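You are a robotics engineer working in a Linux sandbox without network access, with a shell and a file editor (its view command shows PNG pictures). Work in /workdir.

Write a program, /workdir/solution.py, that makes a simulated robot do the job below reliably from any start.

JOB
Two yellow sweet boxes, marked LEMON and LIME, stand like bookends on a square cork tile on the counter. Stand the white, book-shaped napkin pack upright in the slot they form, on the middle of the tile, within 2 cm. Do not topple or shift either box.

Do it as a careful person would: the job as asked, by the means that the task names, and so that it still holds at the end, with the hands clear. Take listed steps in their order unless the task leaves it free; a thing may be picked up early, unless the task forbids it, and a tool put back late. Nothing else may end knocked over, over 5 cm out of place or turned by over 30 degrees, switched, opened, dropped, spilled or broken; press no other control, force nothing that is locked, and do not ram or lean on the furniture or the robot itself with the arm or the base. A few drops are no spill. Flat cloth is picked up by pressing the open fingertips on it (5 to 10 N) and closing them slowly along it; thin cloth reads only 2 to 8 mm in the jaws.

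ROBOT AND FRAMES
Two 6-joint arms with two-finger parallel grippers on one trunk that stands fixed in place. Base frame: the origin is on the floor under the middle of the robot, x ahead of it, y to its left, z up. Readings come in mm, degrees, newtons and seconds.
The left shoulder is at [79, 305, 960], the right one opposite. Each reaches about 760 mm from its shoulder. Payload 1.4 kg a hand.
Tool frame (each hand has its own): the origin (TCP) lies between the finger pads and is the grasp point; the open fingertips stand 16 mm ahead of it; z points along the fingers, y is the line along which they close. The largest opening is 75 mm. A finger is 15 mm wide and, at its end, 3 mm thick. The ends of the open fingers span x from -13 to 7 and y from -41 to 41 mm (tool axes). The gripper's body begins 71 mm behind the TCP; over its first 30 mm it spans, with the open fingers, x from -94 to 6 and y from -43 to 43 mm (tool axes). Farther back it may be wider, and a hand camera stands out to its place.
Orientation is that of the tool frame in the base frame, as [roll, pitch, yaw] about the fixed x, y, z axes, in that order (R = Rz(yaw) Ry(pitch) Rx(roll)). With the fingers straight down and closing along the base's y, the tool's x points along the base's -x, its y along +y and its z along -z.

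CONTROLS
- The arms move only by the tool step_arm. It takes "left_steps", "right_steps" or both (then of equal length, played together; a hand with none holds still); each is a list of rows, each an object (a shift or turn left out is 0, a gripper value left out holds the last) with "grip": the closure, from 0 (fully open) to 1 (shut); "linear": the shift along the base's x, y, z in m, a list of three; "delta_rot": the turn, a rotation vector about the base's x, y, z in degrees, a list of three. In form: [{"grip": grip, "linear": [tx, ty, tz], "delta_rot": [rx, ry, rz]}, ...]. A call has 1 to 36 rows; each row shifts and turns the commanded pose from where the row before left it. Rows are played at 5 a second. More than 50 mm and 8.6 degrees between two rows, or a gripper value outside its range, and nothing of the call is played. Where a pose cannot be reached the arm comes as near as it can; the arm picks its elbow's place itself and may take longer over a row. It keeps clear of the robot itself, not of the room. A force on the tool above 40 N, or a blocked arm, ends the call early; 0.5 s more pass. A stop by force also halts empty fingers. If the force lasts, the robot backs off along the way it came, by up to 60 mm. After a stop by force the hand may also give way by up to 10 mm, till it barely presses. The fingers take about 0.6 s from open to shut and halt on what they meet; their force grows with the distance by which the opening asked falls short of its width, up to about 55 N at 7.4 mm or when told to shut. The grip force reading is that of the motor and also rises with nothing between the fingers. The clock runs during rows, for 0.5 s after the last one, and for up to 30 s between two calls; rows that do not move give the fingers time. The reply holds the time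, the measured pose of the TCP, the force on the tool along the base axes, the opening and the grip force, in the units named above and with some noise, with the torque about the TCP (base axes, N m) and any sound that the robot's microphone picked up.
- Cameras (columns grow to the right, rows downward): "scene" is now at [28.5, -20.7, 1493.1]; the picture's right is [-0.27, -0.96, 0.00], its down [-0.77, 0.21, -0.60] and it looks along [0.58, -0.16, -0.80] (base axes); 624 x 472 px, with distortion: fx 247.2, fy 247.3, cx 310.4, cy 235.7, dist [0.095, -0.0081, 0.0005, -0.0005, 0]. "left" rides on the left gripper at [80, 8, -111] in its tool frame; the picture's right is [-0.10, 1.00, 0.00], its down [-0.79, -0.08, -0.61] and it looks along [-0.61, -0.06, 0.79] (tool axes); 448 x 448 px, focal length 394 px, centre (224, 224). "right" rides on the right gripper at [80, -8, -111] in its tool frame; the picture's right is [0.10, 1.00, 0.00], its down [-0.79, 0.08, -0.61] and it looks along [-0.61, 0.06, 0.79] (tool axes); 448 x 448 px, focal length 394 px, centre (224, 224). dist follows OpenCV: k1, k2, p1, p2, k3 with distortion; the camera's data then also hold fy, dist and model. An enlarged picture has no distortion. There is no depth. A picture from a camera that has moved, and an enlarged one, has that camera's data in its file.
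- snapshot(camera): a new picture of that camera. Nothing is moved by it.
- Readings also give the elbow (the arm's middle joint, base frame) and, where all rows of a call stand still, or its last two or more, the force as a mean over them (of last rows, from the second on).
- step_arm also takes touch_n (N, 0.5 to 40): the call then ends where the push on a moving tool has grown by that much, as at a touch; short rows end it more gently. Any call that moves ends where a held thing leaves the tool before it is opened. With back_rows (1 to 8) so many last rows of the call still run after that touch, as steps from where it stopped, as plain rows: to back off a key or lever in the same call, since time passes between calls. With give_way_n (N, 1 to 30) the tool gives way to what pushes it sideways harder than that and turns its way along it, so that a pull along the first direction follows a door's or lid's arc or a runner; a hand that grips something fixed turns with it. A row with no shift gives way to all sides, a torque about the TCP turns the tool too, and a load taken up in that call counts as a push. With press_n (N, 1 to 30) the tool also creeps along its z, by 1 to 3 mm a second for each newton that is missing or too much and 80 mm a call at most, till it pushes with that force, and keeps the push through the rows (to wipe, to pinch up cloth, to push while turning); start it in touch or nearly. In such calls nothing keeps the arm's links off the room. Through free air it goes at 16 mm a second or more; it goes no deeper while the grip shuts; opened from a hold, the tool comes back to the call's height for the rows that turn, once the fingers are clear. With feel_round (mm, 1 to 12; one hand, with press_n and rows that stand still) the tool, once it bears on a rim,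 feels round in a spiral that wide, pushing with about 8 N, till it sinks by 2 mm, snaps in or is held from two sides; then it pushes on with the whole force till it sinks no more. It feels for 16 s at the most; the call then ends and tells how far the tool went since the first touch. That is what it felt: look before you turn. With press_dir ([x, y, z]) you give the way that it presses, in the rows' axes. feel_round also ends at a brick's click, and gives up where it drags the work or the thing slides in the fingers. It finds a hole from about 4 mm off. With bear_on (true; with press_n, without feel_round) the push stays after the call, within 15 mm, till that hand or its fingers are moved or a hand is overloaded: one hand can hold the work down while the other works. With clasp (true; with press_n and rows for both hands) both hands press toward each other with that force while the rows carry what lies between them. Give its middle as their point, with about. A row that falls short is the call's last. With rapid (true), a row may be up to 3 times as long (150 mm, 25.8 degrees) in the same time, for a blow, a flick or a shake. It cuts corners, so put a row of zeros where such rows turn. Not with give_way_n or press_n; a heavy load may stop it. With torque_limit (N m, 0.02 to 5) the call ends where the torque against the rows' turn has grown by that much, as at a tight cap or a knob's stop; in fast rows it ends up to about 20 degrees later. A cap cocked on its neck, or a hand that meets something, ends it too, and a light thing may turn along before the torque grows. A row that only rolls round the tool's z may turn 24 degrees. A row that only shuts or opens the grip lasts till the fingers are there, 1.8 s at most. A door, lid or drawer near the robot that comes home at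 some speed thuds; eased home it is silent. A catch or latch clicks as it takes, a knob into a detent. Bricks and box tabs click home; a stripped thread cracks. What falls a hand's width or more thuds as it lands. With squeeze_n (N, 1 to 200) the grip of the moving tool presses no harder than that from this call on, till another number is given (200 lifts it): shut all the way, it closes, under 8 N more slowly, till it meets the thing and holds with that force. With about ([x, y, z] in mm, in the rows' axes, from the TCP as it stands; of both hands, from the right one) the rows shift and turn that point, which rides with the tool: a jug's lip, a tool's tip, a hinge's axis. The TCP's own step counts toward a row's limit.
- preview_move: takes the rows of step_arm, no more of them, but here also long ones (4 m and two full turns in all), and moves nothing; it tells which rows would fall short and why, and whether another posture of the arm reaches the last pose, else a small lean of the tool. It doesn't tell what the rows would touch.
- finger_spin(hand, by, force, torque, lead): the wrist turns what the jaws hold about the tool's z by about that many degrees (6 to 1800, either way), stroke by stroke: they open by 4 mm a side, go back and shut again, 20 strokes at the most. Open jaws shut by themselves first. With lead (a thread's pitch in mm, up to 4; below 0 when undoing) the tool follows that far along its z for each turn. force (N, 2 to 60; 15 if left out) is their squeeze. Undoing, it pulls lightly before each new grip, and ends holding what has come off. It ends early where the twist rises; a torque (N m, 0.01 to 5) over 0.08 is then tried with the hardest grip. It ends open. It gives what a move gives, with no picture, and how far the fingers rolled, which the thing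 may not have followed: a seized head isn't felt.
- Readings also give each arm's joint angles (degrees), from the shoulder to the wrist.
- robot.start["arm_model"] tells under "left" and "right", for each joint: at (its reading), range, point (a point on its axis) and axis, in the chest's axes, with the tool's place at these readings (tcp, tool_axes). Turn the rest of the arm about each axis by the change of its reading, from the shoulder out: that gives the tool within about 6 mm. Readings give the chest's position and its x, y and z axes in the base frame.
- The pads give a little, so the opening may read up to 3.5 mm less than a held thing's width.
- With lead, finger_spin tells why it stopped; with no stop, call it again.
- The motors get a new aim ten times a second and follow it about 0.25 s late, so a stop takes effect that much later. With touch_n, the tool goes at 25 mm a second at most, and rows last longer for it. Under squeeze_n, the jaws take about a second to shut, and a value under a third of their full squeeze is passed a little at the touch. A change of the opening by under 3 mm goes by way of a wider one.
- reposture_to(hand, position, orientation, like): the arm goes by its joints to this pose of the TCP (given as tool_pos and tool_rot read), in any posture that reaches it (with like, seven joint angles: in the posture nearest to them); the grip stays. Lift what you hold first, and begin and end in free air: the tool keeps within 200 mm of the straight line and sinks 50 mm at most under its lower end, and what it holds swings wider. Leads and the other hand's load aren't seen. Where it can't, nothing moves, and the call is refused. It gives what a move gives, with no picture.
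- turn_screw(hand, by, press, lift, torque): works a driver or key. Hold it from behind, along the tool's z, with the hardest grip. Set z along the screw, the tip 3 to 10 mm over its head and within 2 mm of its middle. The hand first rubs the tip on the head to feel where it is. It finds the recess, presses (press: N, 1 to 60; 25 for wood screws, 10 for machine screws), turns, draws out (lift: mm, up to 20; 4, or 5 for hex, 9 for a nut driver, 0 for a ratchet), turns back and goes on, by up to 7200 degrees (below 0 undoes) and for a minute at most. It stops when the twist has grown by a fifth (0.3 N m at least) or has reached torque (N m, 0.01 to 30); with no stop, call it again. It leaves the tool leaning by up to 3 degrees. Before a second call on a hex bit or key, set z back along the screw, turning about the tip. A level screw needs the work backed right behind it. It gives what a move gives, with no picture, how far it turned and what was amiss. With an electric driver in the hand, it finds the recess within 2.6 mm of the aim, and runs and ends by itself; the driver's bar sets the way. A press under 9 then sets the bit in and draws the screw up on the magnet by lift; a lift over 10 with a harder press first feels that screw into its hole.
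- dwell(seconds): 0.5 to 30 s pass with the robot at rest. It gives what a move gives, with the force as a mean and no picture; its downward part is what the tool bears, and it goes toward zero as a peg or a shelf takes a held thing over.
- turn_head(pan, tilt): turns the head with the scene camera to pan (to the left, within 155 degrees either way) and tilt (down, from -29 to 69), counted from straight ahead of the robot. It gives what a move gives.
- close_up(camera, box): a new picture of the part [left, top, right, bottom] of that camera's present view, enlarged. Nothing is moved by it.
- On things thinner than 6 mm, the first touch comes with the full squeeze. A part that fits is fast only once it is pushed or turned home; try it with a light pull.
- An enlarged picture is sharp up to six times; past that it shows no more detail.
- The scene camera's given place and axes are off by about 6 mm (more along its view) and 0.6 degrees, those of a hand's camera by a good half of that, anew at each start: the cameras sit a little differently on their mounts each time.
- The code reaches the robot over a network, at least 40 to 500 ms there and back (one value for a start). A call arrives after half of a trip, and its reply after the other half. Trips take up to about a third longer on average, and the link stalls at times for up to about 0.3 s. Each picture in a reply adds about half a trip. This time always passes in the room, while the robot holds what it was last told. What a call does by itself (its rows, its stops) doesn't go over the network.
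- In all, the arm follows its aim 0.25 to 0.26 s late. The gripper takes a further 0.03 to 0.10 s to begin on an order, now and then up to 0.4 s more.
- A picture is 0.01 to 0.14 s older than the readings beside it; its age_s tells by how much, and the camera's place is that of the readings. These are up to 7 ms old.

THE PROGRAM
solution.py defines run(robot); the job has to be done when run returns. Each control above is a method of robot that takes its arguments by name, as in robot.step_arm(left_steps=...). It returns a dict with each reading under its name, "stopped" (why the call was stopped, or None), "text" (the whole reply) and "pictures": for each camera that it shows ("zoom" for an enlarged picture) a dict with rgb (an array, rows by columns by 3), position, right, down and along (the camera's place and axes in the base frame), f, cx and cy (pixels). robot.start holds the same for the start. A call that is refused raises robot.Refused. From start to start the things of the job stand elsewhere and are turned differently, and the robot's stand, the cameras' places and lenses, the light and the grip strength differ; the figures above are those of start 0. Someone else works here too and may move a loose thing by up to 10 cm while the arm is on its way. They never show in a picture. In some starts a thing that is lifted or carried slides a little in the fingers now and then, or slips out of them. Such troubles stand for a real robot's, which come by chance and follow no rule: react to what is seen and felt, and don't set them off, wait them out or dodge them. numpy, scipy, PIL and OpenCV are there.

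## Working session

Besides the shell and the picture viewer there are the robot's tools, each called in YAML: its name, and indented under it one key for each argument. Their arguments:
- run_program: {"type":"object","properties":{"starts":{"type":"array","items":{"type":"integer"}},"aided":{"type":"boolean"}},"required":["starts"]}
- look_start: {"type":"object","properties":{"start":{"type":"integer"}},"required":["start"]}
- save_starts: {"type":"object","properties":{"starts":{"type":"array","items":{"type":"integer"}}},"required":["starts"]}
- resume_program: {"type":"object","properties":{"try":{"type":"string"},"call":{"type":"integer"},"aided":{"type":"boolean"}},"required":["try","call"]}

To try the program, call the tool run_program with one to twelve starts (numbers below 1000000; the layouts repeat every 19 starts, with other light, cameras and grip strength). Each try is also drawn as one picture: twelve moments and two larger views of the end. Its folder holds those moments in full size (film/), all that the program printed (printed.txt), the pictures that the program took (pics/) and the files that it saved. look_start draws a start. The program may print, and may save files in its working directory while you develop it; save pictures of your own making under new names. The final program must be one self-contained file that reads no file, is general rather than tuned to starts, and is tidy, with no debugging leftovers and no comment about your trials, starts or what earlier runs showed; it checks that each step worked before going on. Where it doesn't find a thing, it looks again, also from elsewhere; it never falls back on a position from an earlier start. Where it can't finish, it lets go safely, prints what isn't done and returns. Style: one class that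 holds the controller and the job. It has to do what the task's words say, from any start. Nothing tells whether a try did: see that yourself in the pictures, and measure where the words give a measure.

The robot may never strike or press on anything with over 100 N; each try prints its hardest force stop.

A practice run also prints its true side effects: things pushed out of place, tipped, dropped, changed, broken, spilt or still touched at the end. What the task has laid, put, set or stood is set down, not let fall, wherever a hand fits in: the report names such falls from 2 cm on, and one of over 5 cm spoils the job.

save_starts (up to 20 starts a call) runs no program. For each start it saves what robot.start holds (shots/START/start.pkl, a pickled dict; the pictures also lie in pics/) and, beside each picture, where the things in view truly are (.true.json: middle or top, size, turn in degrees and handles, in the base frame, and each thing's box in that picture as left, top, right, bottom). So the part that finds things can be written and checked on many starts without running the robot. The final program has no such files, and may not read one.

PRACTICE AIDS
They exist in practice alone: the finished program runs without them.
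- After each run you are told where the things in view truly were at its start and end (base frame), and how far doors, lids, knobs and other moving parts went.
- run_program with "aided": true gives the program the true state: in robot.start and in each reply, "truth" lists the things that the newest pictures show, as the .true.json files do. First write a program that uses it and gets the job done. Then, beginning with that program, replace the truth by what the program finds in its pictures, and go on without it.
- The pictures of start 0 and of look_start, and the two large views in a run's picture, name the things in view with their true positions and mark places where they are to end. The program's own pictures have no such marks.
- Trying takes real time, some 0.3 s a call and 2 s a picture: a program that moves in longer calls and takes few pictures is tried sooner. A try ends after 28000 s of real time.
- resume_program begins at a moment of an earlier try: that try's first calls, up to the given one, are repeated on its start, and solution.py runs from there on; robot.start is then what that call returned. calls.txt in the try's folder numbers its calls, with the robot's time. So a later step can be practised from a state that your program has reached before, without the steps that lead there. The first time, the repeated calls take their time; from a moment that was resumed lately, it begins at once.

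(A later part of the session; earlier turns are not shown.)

run_program:
  starts: [4009,4010,4011,4012,4013,4014,4015,4016,4017,4018]

```text
start 4009: the program ran to its end; ended at 70 s after 51 calls; force stops 0; side effects: none; picture: runs/016_start4009/film.png
truly, at the start (base frame, mm): napkin pack middle [434.0, 139.0, 983.0], turned -180.0 degrees; cork tile magnet middle [465.0, -178.0, 922.0], turned 50.0 degrees; sweet box middle [416.0, -222.0, 965.0], turned -40.0 degrees; sweet box middle [504.0, -132.0, 965.0], turned -40.0 degrees; melt key middle [453.0, -448.0, 1064.0], slid to -0.0 (shut 0.0, open 2.0); veg key middle [453.0, -448.0, 1078.0], slid to -0.0 (shut 0.0, open 2.0); pizza key middle [453.0, -448.0, 1092.0], slid to -0.0 (shut 0.0, open 2.0); potato key middle [474.0, -448.0, 1092.0], slid to -0.0 (shut 0.0, open 2.0); corner cupboard door middle [404.0, -497.0, 512.0], turned to 0.0 degrees (shut 0.0, open 108.0); top kitchen chest drawer middle [594.0, 104.0, 784.0], slid to 0.0 (shut 0.0, open 455.0); microwave middle [659.0, -619.0, 1049.0], turned -180.0 degrees; microwave door middle [700.0, -461.0, 1055.0], turned to -0.0 degrees (shut 0.0, open 100.0)
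truly, at the end (base frame, mm): napkin pack middle [461.0, -180.0, 999.0], turned 138.0 degrees; cork tile magnet middle [465.0, -178.0, 922.0], turned 50.0 degrees; sweet box middle [416.0, -222.0, 965.0], turned -40.0 degrees; sweet box middle [504.0, -132.0, 965.0], turned -40.0 degrees; one minute key middle [453.0, -448.0, 1050.0], slid to -0.0 (shut 0.0, open 2.0); three key middle [452.0, -448.0, 1030.0], slid to -0.0 (shut 0.0, open 2.0); melt key middle [453.0, -448.0, 1064.0], slid to -0.0 (shut 0.0, open 2.0); six key middle [452.0, -448.0, 1016.0], slid to -0.0 (shut 0.0, open 2.0); veg key middle [453.0, -448.0, 1078.0], slid to -0.0 (shut 0.0, open 2.0); nine key middle [452.0, -448.0, 1000.0], slid to -0.0 (shut 0.0, open 2.0); pizza key middle [453.0, -448.0, 1092.0], slid to -0.0 (shut 0.0, open 2.0); start key middle [452.0, -448.0, 985.0], slid to -0.0 (shut 0.0, open 2.0); thirty second key middle [474.0, -448.0, 1050.0], slid to -0.0 (shut 0.0, open 2.0); two key middle [474.0, -448.0, 1030.0], slid to -0.0 (shut 0.0, open 2.0); soften key middle [474.0, -448.0, 1064.0], slid to -0.0 (shut 0.0, open 2.0); five key middle [473.0, -448.0, 1016.0], slid to -0.0 (shut 0.0, open 2.0)
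truly, parts that move: melt key slides from 0 (shut) to 2 (open) mm: -0 at the start, -0 to -0 on the way, -0 at the end; veg key slides from 0 (shut) to 2 (open) mm: -0 at the start, -0 to -0 on the way, -0 at the end; pizza key slides from 0 (shut) to 2 (open) mm: -0 at the start, -0 to -0 on the way, -0 at the end; potato key slides from 0 (shut) to 2 (open) mm: -0 at the start, -0 to -0 on the way, -0 at the end; corner cupboard door turns from 0 (shut) to 108 (open) degrees: 0 at the start, 0 to 0 on the way, 0 at the end; top kitchen chest drawer slides from 0 (shut) to 455 (open) mm: 0 at the start, 0 to 0 on the way, 0 at the end; microwave door turns from 0 (shut) to 100 (open) degrees: -0 at the start, -0 to -0 on the way, -0 at the end; one minute key slides from 0 (shut) to 2 (open) mm: -0 at the start, -0 to -0 on the way, -0 at the end
Done: the pack stands 4 mm from the middle of the tile.

start 4010: the program ran to its end; ended at 127 s after 83 calls; force stops 0; side effects: none; picture: runs/016_start4010/film.png
truly, at the start (base frame, mm): napkin pack middle [521.0, 122.0, 983.0], turned -180.0 degrees; cork tile magnet middle [413.0, -195.0, 922.0], turned -118.0 degrees; sweet box middle [451.0, -142.0, 965.0], turned 152.0 degrees; sweet box middle [385.0, -248.0, 965.0], turned 152.0 degrees; start key middle [402.0, -448.0, 985.0], slid to -0.0 (shut 0.0, open 2.0); door release button middle [424.0, -446.0, 956.0], slid to -0.0 (shut 0.0, open 5.0); microwave middle [609.0, -619.0, 1049.0], turned -180.0 degrees; top kitchen chest drawer middle [544.0, 104.0, 784.0], slid to 0.0 (shut 0.0, open 455.0); microwave door middle [650.0, -461.0, 1055.0], turned to -0.0 degrees (shut 0.0, open 100.0); coconut oil lid middle [720.0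, 350.0, 991.0], turned -90.0 degrees; coconut oil jar middle [720.0, 350.0, 954.0], turned -90.0 degrees; oil dish middle [730.0, 210.0, 937.0], turned 180.0 degrees; glass turntable middle [648.0, -625.0, 959.0], turned to 0.0 degrees (shut 0.0, open 360.0)
truly, at the end (base frame, mm): napkin pack middle [413.0, -194.0, 999.0], turned 153.0 degrees; cork tile magnet middle [413.0, -195.0, 922.0], turned -118.0 degrees; sweet box middle [451.0, -142.0, 965.0], turned 152.0 degrees; sweet box middle [385.0, -248.0, 965.0], turned 152.0 degrees; one minute key middle [403.0, -448.0, 1050.0], slid to -0.0 (shut 0.0, open 2.0); melt key middle [403.0, -448.0, 1064.0], slid to -0.0 (shut 0.0, open 2.0); three key middle [402.0, -448.0, 1030.0], slid to -0.0 (shut 0.0, open 2.0); veg key middle [403.0, -448.0, 1078.0], slid to -0.0 (shut 0.0, open 2.0); six key middle [402.0, -448.0, 1016.0], slid to -0.0 (shut 0.0, open 2.0); pizza key middle [403.0, -448.0, 1092.0], slid to -0.0 (shut 0.0, open 2.0); nine key middle [402.0, -448.0, 1000.0], slid to -0.0 (shut 0.0, open 2.0); start key middle [402.0, -448.0, 985.0], slid to -0.0 (shut 0.0, open 2.0); thirty second key middle [424.0, -448.0, 1050.0], slid to -0.0 (shut 0.0, open 2.0); soften key middle [424.0, -448.0, 1064.0], slid to -0.0 (shut 0.0, open 2.0); two key middle [424.0, -448.0, 1030.0], slid to -0.0 (shut 0.0, open 2.0); plate key middle [424.0, -448.0, 1078.0], slid to -0.0 (shut 0.0, open 2.0)
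truly, parts that move: start key slides from 0 (shut) to 2 (open) mm: -0 at the start, -0 to -0 on the way, -0 at the end; door release button slides from 0 (shut) to 5 (open) mm: -0 at the start, -0 to -0 on the way, -0 at the end; top kitchen chest drawer slides from 0 (shut) to 455 (open) mm: 0 at the start, 0 to 0 on the way, 0 at the end; microwave door turns from 0 (shut) to 100 (open) degrees: -0 at the start, -0 to -0 on the way, -0 at the end; glass turntable turns from 0 (shut) to 360 (open) degrees: 0 at the start, 0 to 0 on the way, 0 at the end; one minute key slides from 0 (shut) to 2 (open) mm: -0 at the start, -0 to -0 on the way, -0 at the end; melt key slides from 0 (shut) to 2 (open) mm: -0 at the start, -0 to -0 on the way, -0 at the end; veg key slides from 0 (shut) to 2 (open) mm: -0 at the start, -0 to -0 on the way, -0 at the end
Done: the pack stands 3 mm from the middle of the tile.

start 4011: the program ran to its end; ended at 158 s after 91 calls; force stops 0; side effects: none; picture: runs/016_start4011/film.png
truly, at the start (base frame, mm): napkin pack middle [527.0, 189.0, 983.0], turned -180.0 degrees; cork tile magnet middle [451.0, -189.0, 922.0], turned -98.0 degrees; sweet box middle [469.0, -126.0, 965.0], turned 172.0 degrees; sweet box middle [442.0, -248.0, 965.0], turned 172.0 degrees; one minute key middle [453.0, -398.0, 1050.0], slid to -0.0 (shut 0.0, open 2.0); melt key middle [453.0, -398.0, 1064.0], slid to -0.0 (shut 0.0, open 2.0); veg key middle [453.0, -398.0, 1078.0], slid to -0.0 (shut 0.0, open 2.0); start key middle [452.0, -398.0, 985.0], slid to -0.0 (shut 0.0, open 2.0); pizza key middle [453.0, -398.0, 1092.0], slid to -0.0 (shut 0.0, open 2.0); thirty second key middle [474.0, -398.0, 1050.0],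 slid to -0.0 (shut 0.0, open 2.0); soften key middle [474.0, -398.0, 1064.0], slid to -0.0 (shut 0.0, open 2.0); plate key middle [474.0, -398.0, 1078.0], slid to -0.0 (shut 0.0, open 2.0); potato key middle [474.0, -398.0, 1092.0], slid to -0.0 (shut 0.0, open 2.0); door release button middle [474.0, -396.0, 956.0], slid to -0.0 (shut 0.0, open 5.0); ten second key middle [495.0, -398.0, 1050.0], slid to -0.0 (shut 0.0, open 2.0); reheat key middle [495.0, -398.0, 1064.0], slid to -0.0 (shut 0.0, open 2.0)
truly, at the end (base frame, mm): napkin pack middle [453.0, -187.0, 999.0], turned 172.0 degrees; cork tile magnet middle [451.0, -189.0, 922.0], turned -98.0 degrees; sweet box middle [469.0, -126.0, 965.0], turned 172.0 degrees; sweet box middle [442.0, -248.0, 965.0], turned 172.0 degrees; one minute key middle [453.0, -398.0, 1050.0], slid to -0.0 (shut 0.0, open 2.0); melt key middle [453.0, -398.0, 1064.0], slid to -0.0 (shut 0.0, open 2.0); three key middle [452.0, -398.0, 1030.0], slid to -0.0 (shut 0.0, open 2.0); veg key middle [453.0, -398.0, 1078.0], slid to -0.0 (shut 0.0, open 2.0); six key middle [452.0, -398.0, 1016.0], slid to -0.0 (shut 0.0, open 2.0); pizza key middle [453.0, -398.0, 1092.0], slid to -0.0 (shut 0.0, open 2.0); nine key middle [452.0, -398.0, 1000.0], slid to -0.0 (shut 0.0, open 2.0); start key middle [452.0, -398.0, 985.0], slid to -0.0 (shut 0.0, open 2.0); thirty second key middle [474.0, -398.0, 1050.0], slid to -0.0 (shut 0.0, open 2.0); soften key middle [474.0, -398.0, 1064.0], slid to -0.0 (shut 0.0, open 2.0); two key middle [474.0, -398.0, 1030.0], slid to -0.0 (shut 0.0, open 2.0); plate key middle [474.0, -398.0, 1078.0], slid to -0.0 (shut 0.0, open 2.0)
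truly, parts that move: one minute key slides from 0 (shut) to 2 (open) mm: -0 at the start, -0 to -0 on the way, -0 at the end; melt key slides from 0 (shut) to 2 (open) mm: -0 at the start, -0 to -0 on the way, -0 at the end; veg key slides from 0 (shut) to 2 (open) mm: -0 at the start, -0 to -0 on the way, -0 at the end; start key slides from 0 (shut) to 2 (open) mm: -0 at the start, -0 to -0 on the way, -0 at the end; pizza key slides from 0 (shut) to 2 (open) mm: -0 at the start, -0 to -0 on the way, -0 at the end; thirty second key slides from 0 (shut) to 2 (open) mm: -0 at the start, -0 to -0 on the way, -0 at the end; soften key slides from 0 (shut) to 2 (open) mm: -0 at the start, -0 to -0 on the way, -0 at the end; plate key slides from 0 (shut) to 2 (open) mm: -0 at the start, -0 to -0 on the way, -0 at the end
Done: the pack stands 4 mm from the middle of the tile.

start 4012: the program ran to its end; ended at 163 s after 101 calls; force stops 0; side effects: none; picture: runs/016_start4012/film.png
truly, at the start (base frame, mm): napkin pack middle [506.0, 115.0, 983.0], turned -180.0 degrees; cork tile magnet middle [501.0, -273.0, 922.0], turned -27.0 degrees; sweet box middle [447.0, -236.0, 965.0], turned -117.0 degrees; sweet box middle [554.0, -300.0, 965.0], turned -117.0 degrees; one minute key middle [403.0, -498.0, 1050.0], slid to -0.0 (shut 0.0, open 2.0); nine key middle [402.0, -498.0, 1000.0], slid to -0.0 (shut 0.0, open 2.0); melt key middle [403.0, -498.0, 1064.0], slid to -0.0 (shut 0.0, open 2.0); veg key middle [403.0, -498.0, 1078.0], slid to -0.0 (shut 0.0, open 2.0); start key middle [402.0, -498.0, 985.0], slid to -0.0 (shut 0.0, open 2.0); pizza key middle [403.0, -498.0, 1092.0], slid to -0.0 (shut 0.0, open 2.0); thirty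 second key middle [424.0, -498.0, 1050.0], slid to -0.0 (shut 0.0, open 2.0); soften key middle [424.0, -498.0, 1064.0], slid to -0.0 (shut 0.0, open 2.0); plate key middle [424.0, -498.0, 1078.0], slid to -0.0 (shut 0.0, open 2.0); zero key middle [423.0, -498.0, 985.0], slid to -0.0 (shut 0.0, open 2.0); potato key middle [424.0, -498.0, 1092.0], slid to -0.0 (shut 0.0, open 2.0); door release button middle [424.0, -496.0, 956.0], slid to -0.0 (shut 0.0, open 5.0)
truly, at the end (base frame, mm): napkin pack middle [504.0, -275.0, 999.0], turned -123.0 degrees; cork tile magnet middle [501.0, -273.0, 922.0], turned -27.0 degrees; sweet box middle [447.0, -236.0, 965.0], turned -117.0 degrees; sweet box middle [555.0, -300.0, 965.0], turned -117.0 degrees; one minute key middle [403.0, -498.0, 1050.0], slid to -0.0 (shut 0.0, open 2.0); three key middle [402.0, -498.0, 1030.0], slid to -0.0 (shut 0.0, open 2.0); melt key middle [403.0, -498.0, 1064.0], slid to -0.0 (shut 0.0, open 2.0); veg key middle [403.0, -498.0, 1078.0], slid to -0.0 (shut 0.0, open 2.0); pizza key middle [403.0, -498.0, 1092.0], slid to -0.0 (shut 0.0, open 2.0); start key middle [402.0, -498.0, 985.0], slid to -0.0 (shut 0.0, open 2.0); thirty second key middle [424.0, -498.0, 1050.0], slid to -0.0 (shut 0.0, open 2.0); soften key middle [424.0, -498.0, 1064.0], slid to -0.0 (shut 0.0, open 2.0); five key middle [423.0, -498.0, 1016.0], slid to -0.0 (shut 0.0, open 2.0); plate key middle [424.0, -498.0, 1078.0], slid to -0.0 (shut 0.0, open 2.0); potato key middle [424.0, -498.0, 1092.0], slid to -0.0 (shut 0.0, open 2.0); door release button middle [424.0, -496.0, 956.0], slid to -0.0 (shut 0.0, open 5.0)
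truly, parts that move: one minute key slides from 0 (shut) to 2 (open) mm: -0 at the start, -0 to -0 on the way, -0 at the end; nine key slides from 0 (shut) to 2 (open) mm: -0 at the start, -0 to -0 on the way, -0 at the end; melt key slides from 0 (shut) to 2 (open) mm: -0 at the start, -0 to -0 on the way, -0 at the end; veg key slides from 0 (shut) to 2 (open) mm: -0 at the start, -0 to -0 on the way, -0 at the end; start key slides from 0 (shut) to 2 (open) mm: -0 at the start, -0 to -0 on the way, -0 at the end; pizza key slides from 0 (shut) to 2 (open) mm: -0 at the start, -0 to -0 on the way, -0 at the end; thirty second key slides from 0 (shut) to 2 (open) mm: -0 at the start, -0 to -0 on the way, -0 at the end; soften key slides from 0 (shut) to 2 (open) mm: -0 at the start, -0 to -0 on the way, -0 at the end
Looking again: the right arm was stopped: stopped in row 2 (right hand): the held thing left the tool; the commanded pose is now the measured one.
Done: the pack stands 3 mm from the middle of the tile.

start 4013: the program ran to its end; ended at 123 s after 75 calls; force stops 0; side effects: none; picture: runs/016_start4013/film.png
truly, at the start (base frame, mm): napkin pack middle [512.0, 26.0, 983.0], turned -180.0 degrees; cork tile magnet middle [624.0, -196.0, 922.0], turned 131.0 degrees; sweet box middle [660.0, -251.0, 965.0], turned 41.0 degrees; sweet box middle [585.0, -150.0, 965.0], turned 41.0 degrees; melt key middle [453.0, -448.0, 1064.0], slid to -0.0 (shut 0.0, open 2.0); veg key middle [453.0, -448.0, 1078.0], slid to -0.0 (shut 0.0, open 2.0); soften key middle [474.0, -448.0, 1064.0], slid to -0.0 (shut 0.0, open 2.0); pizza key middle [453.0, -448.0, 1092.0], slid to -0.0 (shut 0.0, open 2.0); plate key middle [474.0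, -448.0, 1078.0], slid to -0.0 (shut 0.0, open 2.0); potato key middle [474.0, -448.0, 1092.0], slid to -0.0 (shut 0.0, open 2.0); corner cupboard door middle [404.0, -497.0, 512.0], turned to 0.0 degrees (shut 0.0, open 108.0); top kitchen chest drawer middle [594.0, 104.0, 784.0], slid to 0.0 (shut 0.0, open 455.0); microwave middle [659.0, -619.0, 1049.0], turned -180.0 degrees
truly, at the end (base frame, mm): napkin pack middle [624.0, -201.0, 999.0], turned -140.0 degrees; cork tile magnet middle [624.0, -196.0, 922.0], turned 131.0 degrees; sweet box middle [660.0, -251.0, 965.0], turned 41.0 degrees; sweet box middle [585.0, -150.0, 965.0], turned 41.0 degrees; one minute key middle [453.0, -448.0, 1050.0], slid to -0.0 (shut 0.0, open 2.0); three key middle [452.0, -448.0, 1030.0], slid to -0.0 (shut 0.0, open 2.0); melt key middle [453.0, -448.0, 1064.0], slid to -0.0 (shut 0.0, open 2.0); six key middle [452.0, -448.0, 1016.0], slid to -0.0 (shut 0.0, open 2.0); veg key middle [453.0, -448.0, 1078.0], slid to -0.0 (shut 0.0, open 2.0); pizza key middle [453.0, -448.0, 1092.0], slid to -0.0 (shut 0.0, open 2.0); nine key middle [452.0, -448.0, 1000.0], slid to -0.0 (shut 0.0, open 2.0); start key middle [452.0, -448.0, 985.0], slid to -0.0 (shut 0.0, open 2.0); thirty second key middle [474.0, -448.0, 1050.0], slid to -0.0 (shut 0.0, open 2.0); two key middle [474.0, -448.0, 1030.0], slid to -0.0 (shut 0.0, open 2.0); soften key middle [474.0, -448.0, 1064.0], slid to -0.0 (shut 0.0, open 2.0); five key middle [473.0, -448.0, 1016.0], slid to -0.0 (shut 0.0, open 2.0)
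truly, parts that move: melt key slides from 0 (shut) to 2 (open) mm: -0 at the start, -0 to -0 on the way, -0 at the end; veg key slides from 0 (shut) to 2 (open) mm: -0 at the start, -0 to -0 on the way, -0 at the end; soften key slides from 0 (shut) to 2 (open) mm: -0 at the start, -0 to -0 on the way, -0 at the end; pizza key slides from 0 (shut) to 2 (open) mm: -0 at the start, -0 to -0 on the way, -0 at the end; plate key slides from 0 (shut) to 2 (open) mm: -0 at the start, -0 to -0 on the way, -0 at the end; potato key slides from 0 (shut) to 2 (open) mm: -0 at the start, -0 to -0 on the way, -0 at the end; corner cupboard door turns from 0 (shut) to 108 (open) degrees: 0 at the start, 0 to 0 on the way, 0 at the end; top kitchen chest drawer slides from 0 (shut) to 455 (open) mm: 0 at the start, 0 to 0 on the way, 0 at the end
Looking again: the pack has slid too far in the fingers.
Done: the pack stands 5 mm from the middle of the tile.

start 4014: the program ran to its end; ended at 71 s after 50 calls; force stops 0; side effects: none; picture: runs/016_start4014/film.png
truly, at the start (base frame, mm): napkin pack middle [458.0, 7.0, 983.0], turned -180.0 degrees; cork tile magnet middle [443.0, -137.0, 922.0], turned 152.0 degrees; sweet box middle [496.0, -175.0, 965.0], turned 62.0 degrees; sweet box middle [390.0, -109.0, 965.0], turned 62.0 degrees; one minute key middle [453.0, -498.0, 1050.0], slid to -0.0 (shut 0.0, open 2.0); melt key middle [453.0, -498.0, 1064.0], slid to -0.0 (shut 0.0, open 2.0); veg key middle [453.0, -498.0, 1078.0], slid to -0.0 (shut 0.0, open 2.0); pizza key middle [453.0, -498.0, 1092.0], slid to -0.0 (shut 0.0, open 2.0); plate key middle [474.0, -498.0, 1078.0], slid to -0.0 (shut 0.0, open 2.0); potato key middle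 [474.0, -498.0, 1092.0], slid to -0.0 (shut 0.0, open 2.0); corner cupboard door middle [404.0, -547.0, 512.0], turned to 0.0 degrees (shut 0.0, open 108.0)
truly, at the end (base frame, mm): napkin pack middle [448.0, -136.0, 999.0], turned -119.0 degrees; cork tile magnet middle [443.0, -137.0, 922.0], turned 152.0 degrees; sweet box middle [497.0, -175.0, 965.0], turned 62.0 degrees; sweet box middle [390.0, -109.0, 965.0], turned 62.0 degrees; one minute key middle [453.0, -498.0, 1050.0], slid to -0.0 (shut 0.0, open 2.0); three key middle [452.0, -498.0, 1030.0], slid to -0.0 (shut 0.0, open 2.0); melt key middle [453.0, -498.0, 1064.0], slid to -0.0 (shut 0.0, open 2.0); six key middle [452.0, -498.0, 1016.0], slid to -0.0 (shut 0.0, open 2.0); veg key middle [453.0, -498.0, 1078.0], slid to -0.0 (shut 0.0, open 2.0); nine key middle [452.0, -498.0, 1000.0], slid to -0.0 (shut 0.0, open 2.0); pizza key middle [453.0, -498.0, 1092.0], slid to -0.0 (shut 0.0, open 2.0); start key middle [452.0, -498.0, 985.0], slid to -0.0 (shut 0.0, open 2.0); thirty second key middle [474.0, -498.0, 1050.0], slid to -0.0 (shut 0.0, open 2.0); two key middle [474.0, -498.0, 1030.0], slid to -0.0 (shut 0.0, open 2.0); soften key middle [474.0, -498.0, 1064.0], slid to -0.0 (shut 0.0, open 2.0); five key middle [473.0, -498.0, 1016.0], slid to -0.0 (shut 0.0, open 2.0)
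truly, parts that move: one minute key slides from 0 (shut) to 2 (open) mm: -0 at the start, -0 to -0 on the way, -0 at the end; melt key slides from 0 (shut) to 2 (open) mm: -0 at the start, -0 to -0 on the way, -0 at the end; veg key slides from 0 (shut) to 2 (open) mm: -0 at the start, -0 to -0 on the way, -0 at the end; pizza key slides from 0 (shut) to 2 (open) mm: -0 at the start, -0 to -0 on the way, -0 at the end; plate key slides from 0 (shut) to 2 (open) mm: -0 at the start, -0 to -0 on the way, -0 at the end; potato key slides from 0 (shut) to 2 (open) mm: -0 at the start, -0 to -0 on the way, -0 at the end; corner cupboard door turns from 0 (shut) to 108 (open) degrees: 0 at the start, 0 to 0 on the way, 0 at the end; start key slides from 0 (shut) to 2 (open) mm: -0 at the start, -0 to -0 on the way, -0 at the end
Done: the pack stands 6 mm from the middle of the tile.

start 4015: the program ran to its end; ended at 190 s after 127 calls; force stops 0; side effects: none; picture: runs/016_start4015/film.png
truly, at the start (base frame, mm): napkin pack middle [534.0, 263.0, 983.0], turned -180.0 degrees; cork tile magnet middle [563.0, -84.0, 922.0], turned 140.0 degrees; sweet box middle [607.0, -133.0, 965.0], turned 50.0 degrees; sweet box middle [517.0, -45.0, 965.0], turned 50.0 degrees; one minute key middle [453.0, -398.0, 1050.0], slid to -0.0 (shut 0.0, open 2.0); melt key middle [453.0, -398.0, 1064.0], slid to -0.0 (shut 0.0, open 2.0); veg key middle [453.0, -398.0, 1078.0], slid to -0.0 (shut 0.0, open 2.0); start key middle [452.0, -398.0, 985.0], slid to -0.0 (shut 0.0, open 2.0); pizza key middle [453.0, -398.0, 1092.0], slid to -0.0 (shut 0.0, open 2.0); thirty second key middle [474.0, -398.0, 1050.0], slid to -0.0 (shut 0.0, open 2.0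); soften key middle [474.0, -398.0, 1064.0], slid to -0.0 (shut 0.0, open 2.0); plate key middle [474.0, -398.0, 1078.0], slid to -0.0 (shut 0.0, open 2.0); potato key middle [474.0, -398.0, 1092.0], slid to -0.0 (shut 0.0, open 2.0); door release button middle [474.0, -396.0, 956.0], slid to -0.0 (shut 0.0, open 5.0); reheat key middle [495.0, -398.0, 1064.0], slid to -0.0 (shut 0.0, open 2.0); drink key middle [495.0, -398.0, 1078.0], slid to -0.0 (shut 0.0, open 2.0)
truly, at the end (base frame, mm): napkin pack middle [565.0, -87.0, 999.0], turned -131.0 degrees; cork tile magnet middle [563.0, -84.0, 922.0], turned 140.0 degrees; sweet box middle [607.0, -133.0, 965.0], turned 50.0 degrees; sweet box middle [517.0, -45.0, 965.0], turned 50.0 degrees; three key middle [452.0, -398.0, 1030.0], slid to -0.0 (shut 0.0, open 2.0); one minute key middle [453.0, -398.0, 1050.0], slid to -0.0 (shut 0.0, open 2.0); six key middle [452.0, -398.0, 1016.0], slid to -0.0 (shut 0.0, open 2.0); melt key middle [453.0, -398.0, 1064.0], slid to -0.0 (shut 0.0, open 2.0); nine key middle [452.0, -398.0, 1000.0], slid to -0.0 (shut 0.0, open 2.0); veg key middle [453.0, -398.0, 1078.0], slid to -0.0 (shut 0.0, open 2.0); pizza key middle [453.0, -398.0, 1092.0], slid to -0.0 (shut 0.0, open 2.0); start key middle [452.0, -398.0, 985.0], slid to -0.0 (shut 0.0, open 2.0); two key middle [474.0, -398.0, 1030.0], slid to -0.0 (shut 0.0, open 2.0); thirty second key middle [474.0, -398.0, 1050.0], slid to -0.0 (shut 0.0, open 2.0); five key middle [473.0, -398.0, 1016.0], slid to -0.0 (shut 0.0, open 2.0); soften key middle [474.0, -398.0, 1064.0], slid to -0.0 (shut 0.0, open 2.0)
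truly, parts that move: one minute key slides from 0 (shut) to 2 (open) mm: -0 at the start, -0 to -0 on the way, -0 at the end; melt key slides from 0 (shut) to 2 (open) mm: -0 at the start, -0 to -0 on the way, -0 at the end; veg key slides from 0 (shut) to 2 (open) mm: -0 at the start, -0 to -0 on the way, -0 at the end; start key slides from 0 (shut) to 2 (open) mm: -0 at the start, -0 to -0 on the way, -0 at the end; pizza key slides from 0 (shut) to 2 (open) mm: -0 at the start, -0 to -0 on the way, -0 at the end; thirty second key slides from 0 (shut) to 2 (open) mm: -0 at the start, -0 to -0 on the way, -0 at the end; soften key slides from 0 (shut) to 2 (open) mm: -0 at the start, -0 to -0 on the way, -0 at the end; plate key slides from 0 (shut) to 2 (open) mm: -0 at the start, -0 to -0 on the way, -0 at the end
Looking again: the pack has slid too far in the fingers.
Looking again: the pack has slid too far in the fingers.
Done: the pack stands 4 mm from the middle of the tile.

start 4016: the program ran to its end; ended at 122 s after 83 calls; force stops 0; side effects: none; picture: runs/016_start4016/film.png
truly, at the start (base frame, mm): napkin pack middle [531.0, 301.0, 983.0], turned -180.0 degrees; cork tile magnet middle [480.0, -93.0, 922.0], turned 118.0 degrees; sweet box middle [503.0, -155.0, 965.0], turned 28.0 degrees; sweet box middle [452.0, -40.0, 965.0], turned 28.0 degrees; door release button middle [474.0, -446.0, 956.0], slid to -0.0 (shut 0.0, open 5.0); melt key middle [453.0, -448.0, 1064.0], slid to -0.0 (shut 0.0, open 2.0); four key middle [495.0, -448.0, 1016.0], slid to -0.0 (shut 0.0, open 2.0); thirty second key middle [474.0, -448.0, 1050.0], slid to -0.0 (shut 0.0, open 2.0); one key middle [495.0, -448.0, 1030.0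], slid to -0.0 (shut 0.0, open 2.0); veg key middle [453.0, -448.0, 1078.0], slid to -0.0 (shut 0.0, open 2.0); soften key middle [474.0, -448.0, 1064.0], slid to -0.0 (shut 0.0, open 2.0); ten second key middle [495.0, -448.0, 1050.0], slid to -0.0 (shut 0.0, open 2.0); plate key middle [474.0, -448.0, 1078.0], slid to -0.0 (shut 0.0, open 2.0); reheat key middle [495.0, -448.0, 1064.0], slid to -0.0 (shut 0.0, open 2.0); potato key middle [474.0, -448.0, 1092.0], slid to -0.0 (shut 0.0, open 2.0); drink key middle [495.0, -448.0, 1078.0], slid to -0.0 (shut 0.0, open 2.0)
truly, at the end (base frame, mm): napkin pack middle [477.0, -95.0, 999.0], turned -152.0 degrees; cork tile magnet middle [480.0, -93.0, 922.0], turned 118.0 degrees; sweet box middle [503.0, -155.0, 965.0], turned 28.0 degrees; sweet box middle [452.0, -40.0, 965.0], turned 28.0 degrees; three key middle [452.0, -448.0, 1030.0], slid to -0.0 (shut 0.0, open 2.0); one minute key middle [453.0, -448.0, 1050.0], slid to -0.0 (shut 0.0, open 2.0); six key middle [452.0, -448.0, 1016.0], slid to -0.0 (shut 0.0, open 2.0); melt key middle [453.0, -448.0, 1064.0], slid to -0.0 (shut 0.0, open 2.0); veg key middle [453.0, -448.0, 1078.0], slid to -0.0 (shut 0.0, open 2.0); nine key middle [452.0, -448.0, 1000.0], slid to -0.0 (shut 0.0, open 2.0); pizza key middle [453.0, -448.0, 1092.0], slid to -0.0 (shut 0.0, open 2.0); start key middle [452.0, -448.0, 985.0], slid to -0.0 (shut 0.0, open 2.0); two key middle [474.0, -448.0, 1030.0], slid to -0.0 (shut 0.0, open 2.0); thirty second key middle [474.0, -448.0, 1050.0], slid to -0.0 (shut 0.0, open 2.0); five key middle [473.0, -448.0, 1016.0], slid to -0.0 (shut 0.0, open 2.0); soften key middle [474.0, -448.0, 1064.0], slid to -0.0 (shut 0.0, open 2.0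)
truly, parts that move: door release button slides from 0 (shut) to 5 (open) mm: -0 at the start, -0 to -0 on the way, -0 at the end; melt key slides from 0 (shut) to 2 (open) mm: -0 at the start, -0 to -0 on the way, -0 at the end; four key slides from 0 (shut) to 2 (open) mm: -0 at the start, -0 to -0 on the way, -0 at the end; thirty second key slides from 0 (shut) to 2 (open) mm: -0 at the start, -0 to -0 on the way, -0 at the end; one key slides from 0 (shut) to 2 (open) mm: -0 at the start, -0 to -0 on the way, -0 at the end; veg key slides from 0 (shut) to 2 (open) mm: -0 at the start, -0 to -0 on the way, -0 at the end; soften key slides from 0 (shut) to 2 (open) mm: -0 at the start, -0 to -0 on the way, -0 at the end; ten second key slides from 0 (shut) to 2 (open) mm: -0 at the start, -0 to -0 on the way, -0 at the end
Done: the pack stands 2 mm from the middle of the tile.

start 4017: the program ran to its end; ended at 84 s after 46 calls; force stops 0; side effects: none; picture: runs/016_start4017/film.png
truly, at the start (base frame, mm): napkin pack middle [593.0, 106.0, 983.0], turned -180.0 degrees; cork tile magnet middle [653.0, -49.0, 922.0], turned -145.0 degrees; sweet box middle [711.0, -19.0, 965.0], turned 125.0 degrees; sweet box middle [604.0, -84.0, 965.0], turned 125.0 degrees; one minute key middle [453.0, -348.0, 1050.0], slid to -0.0 (shut 0.0, open 2.0); melt key middle [453.0, -348.0, 1064.0], slid to -0.0 (shut 0.0, open 2.0); veg key middle [453.0, -348.0, 1078.0], slid to -0.0 (shut 0.0, open 2.0); start key middle [452.0, -348.0, 985.0], slid to -0.0 (shut 0.0, open 2.0); pizza key middle [453.0, -348.0, 1092.0], slid to -0.0 (shut 0.0, open 2.0); thirty second key middle [474.0, -348.0, 1050.0], slid to -0.0 (shut 0.0, open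 2.0); soften key middle [474.0, -348.0, 1064.0], slid to -0.0 (shut 0.0, open 2.0); plate key middle [474.0, -348.0, 1078.0], slid to -0.0 (shut 0.0, open 2.0); potato key middle [474.0, -348.0, 1092.0], slid to -0.0 (shut 0.0, open 2.0); door release button middle [474.0, -346.0, 956.0], slid to -0.0 (shut 0.0, open 5.0); ten second key middle [495.0, -348.0, 1050.0], slid to -0.0 (shut 0.0, open 2.0); reheat key middle [495.0, -348.0, 1064.0], slid to -0.0 (shut 0.0, open 2.0)
truly, at the end (base frame, mm): napkin pack middle [658.0, -53.0, 999.0], turned 126.0 degrees; cork tile magnet middle [653.0, -49.0, 922.0], turned -145.0 degrees; sweet box middle [711.0, -19.0, 965.0], turned 125.0 degrees; sweet box middle [604.0, -84.0, 965.0], turned 125.0 degrees; one minute key middle [453.0, -348.0, 1050.0], slid to -0.0 (shut 0.0, open 2.0); three key middle [452.0, -348.0, 1030.0], slid to -0.0 (shut 0.0, open 2.0); melt key middle [453.0, -348.0, 1064.0], slid to -0.0 (shut 0.0, open 2.0); six key middle [452.0, -348.0, 1016.0], slid to -0.0 (shut 0.0, open 2.0); veg key middle [453.0, -348.0, 1078.0], slid to -0.0 (shut 0.0, open 2.0); nine key middle [452.0, -348.0, 1000.0], slid to -0.0 (shut 0.0, open 2.0); pizza key middle [453.0, -348.0, 1092.0], slid to -0.0 (shut 0.0, open 2.0); start key middle [452.0, -348.0, 985.0], slid to -0.0 (shut 0.0, open 2.0); soften key middle [474.0, -348.0, 1064.0], slid to -0.0 (shut 0.0, open 2.0); plate key middle [474.0, -348.0, 1078.0], slid to -0.0 (shut 0.0, open 2.0); potato key middle [474.0, -348.0, 1092.0], slid to -0.0 (shut 0.0, open 2.0); door release button middle [474.0, -346.0, 956.0], slid to -0.0 (shut 0.0, open 5.0)
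truly, parts that move: one minute key slides from 0 (shut) to 2 (open) mm: -0 at the start, -0 to -0 on the way, -0 at the end; melt key slides from 0 (shut) to 2 (open) mm: -0 at the start, -0 to -0 on the way, -0 at the end; veg key slides from 0 (shut) to 2 (open) mm: -0 at the start, -0 to -0 on the way, -0 at the end; start key slides from 0 (shut) to 2 (open) mm: -0 at the start, -0 to -0 on the way, -0 at the end; pizza key slides from 0 (shut) to 2 (open) mm: -0 at the start, -0 to -0 on the way, -0 at the end; thirty second key slides from 0 (shut) to 2 (open) mm: -0 at the start, -0 to -0 on the way, -0 at the end; soften key slides from 0 (shut) to 2 (open) mm: -0 at the start, -0 to -0 on the way, -0 at the end; plate key slides from 0 (shut) to 2 (open) mm: -0 at the start, -0 to -0 on the way, -0 at the end
Done: the pack stands 8 mm from the middle of the tile.

start 4018: the program ran to its end; ended at 114 s after 76 calls; force stops 0; side effects: none; picture: runs/016_start4018/film.png
truly, at the start (base frame, mm): napkin pack middle [517.0, 112.0, 983.0], turned -180.0 degrees; cork tile magnet middle [572.0, -164.0, 922.0], turned 141.0 degrees; sweet box middle [617.0, -211.0, 965.0], turned 51.0 degrees; sweet box middle [525.0, -127.0, 965.0], turned 51.0 degrees; door release button middle [574.0, -346.0, 956.0], slid to -0.0 (shut 0.0, open 5.0); top kitchen chest drawer middle [694.0, 204.0, 784.0], slid to 0.0 (shut 0.0, open 455.0); second kitchen chest drawer middle [694.0, 204.0, 640.0], slid to 0.0 (shut 0.0, open 455.0); corner cupboard door middle [504.0, -397.0, 512.0], turned to 0.0 degrees (shut 0.0, open 108.0)
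truly, at the end (base frame, mm): napkin pack middle [568.0, -164.0, 999.0], turned -130.0 degrees; cork tile magnet middle [572.0, -164.0, 922.0], turned 141.0 degrees; sweet box middle [618.0, -211.0, 965.0], turned 51.0 degrees; sweet box middle [525.0, -127.0, 965.0], turned 51.0 degrees; three key middle [552.0, -348.0, 1030.0], slid to -0.0 (shut 0.0, open 2.0); one minute key middle [553.0, -348.0, 1050.0], slid to -0.0 (shut 0.0, open 2.0); six key middle [552.0, -348.0, 1016.0], slid to -0.0 (shut 0.0, open 2.0); melt key middle [553.0, -348.0, 1064.0], slid to -0.0 (shut 0.0, open 2.0); nine key middle [552.0, -348.0, 1000.0], slid to -0.0 (shut 0.0, open 2.0); veg key middle [553.0, -348.0, 1078.0], slid to -0.0 (shut 0.0, open 2.0); start key middle [552.0, -348.0, 985.0], slid to -0.0 (shut 0.0, open 2.0); pizza key middle [553.0, -348.0, 1092.0], slid to -0.0 (shut 0.0, open 2.0); two key middle [574.0, -348.0, 1030.0], slid to -0.0 (shut 0.0, open 2.0); thirty second key middle [574.0, -348.0, 1050.0], slid to -0.0 (shut 0.0, open 2.0); five key middle [573.0, -348.0, 1016.0], slid to -0.0 (shut 0.0, open 2.0); soften key middle [574.0, -348.0, 1064.0], slid to -0.0 (shut 0.0, open 2.0)
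truly, parts that move: door release button slides from 0 (shut) to 5 (open) mm: -0 at the start, -0 to -0 on the way, -0 at the end; top kitchen chest drawer slides from 0 (shut) to 455 (open) mm: 0 at the start, 0 to 0 on the way, 0 at the end; second kitchen chest drawer slides from 0 (shut) to 455 (open) mm: 0 at the start, 0 to 0 on the way, 0 at the end; corner cupboard door turns from 0 (shut) to 108 (open) degrees: 0 at the start, 0 to 0 on the way, 0 at the end; three key slides from 0 (shut) to 2 (open) mm: -0 at the start, -0 to -0 on the way, -0 at the end; one minute key slides from 0 (shut) to 2 (open) mm: -0 at the start, -0 to -0 on the way, -0 at the end; six key slides from 0 (shut) to 2 (open) mm: -0 at the start, -0 to -0 on the way, -0 at the end; melt key slides from 0 (shut) to 2 (open) mm: -0 at the start, -0 to -0 on the way, -0 at the end
Looking again: the pack has slid too far in the fingers.
Done: the pack stands 2 mm from the middle of the tile.
```

```bash
cd /workdir; sed -n 44,72p runs/016_start4012/calls.txt | cut -c1-170
```

```text
44 84.8 s close_up
45 93.2 s step_arm
46 93.2 s snapshot
47 94.7 s step_arm
48 94.8 s snapshot
49 95.9 s step_arm
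50 96.6 s step_arm
51 98.4 s step_arm
52 100.1 s step_arm
53 101.1 s step_arm
54 101.1 s snapshot
55 103.2 s step_arm
56 104.6 s step_arm
57 107.0 s step_arm
58 108.7 s step_arm
59 110.5 s step_arm
60 113.9 s step_arm
61 114.9 s turn_head
62 115.0 s snapshot
63 116.0 s close_up
64 118.1 s close_up
65 126.6 s step_arm
66 127.4 s step_arm
67 127.4 s snapshot
68 128.9 s step_arm
69 129.0 s snapshot
70 130.2 s step_arm
71 132.0 s step_arm
72 133.2 s step_arm
```

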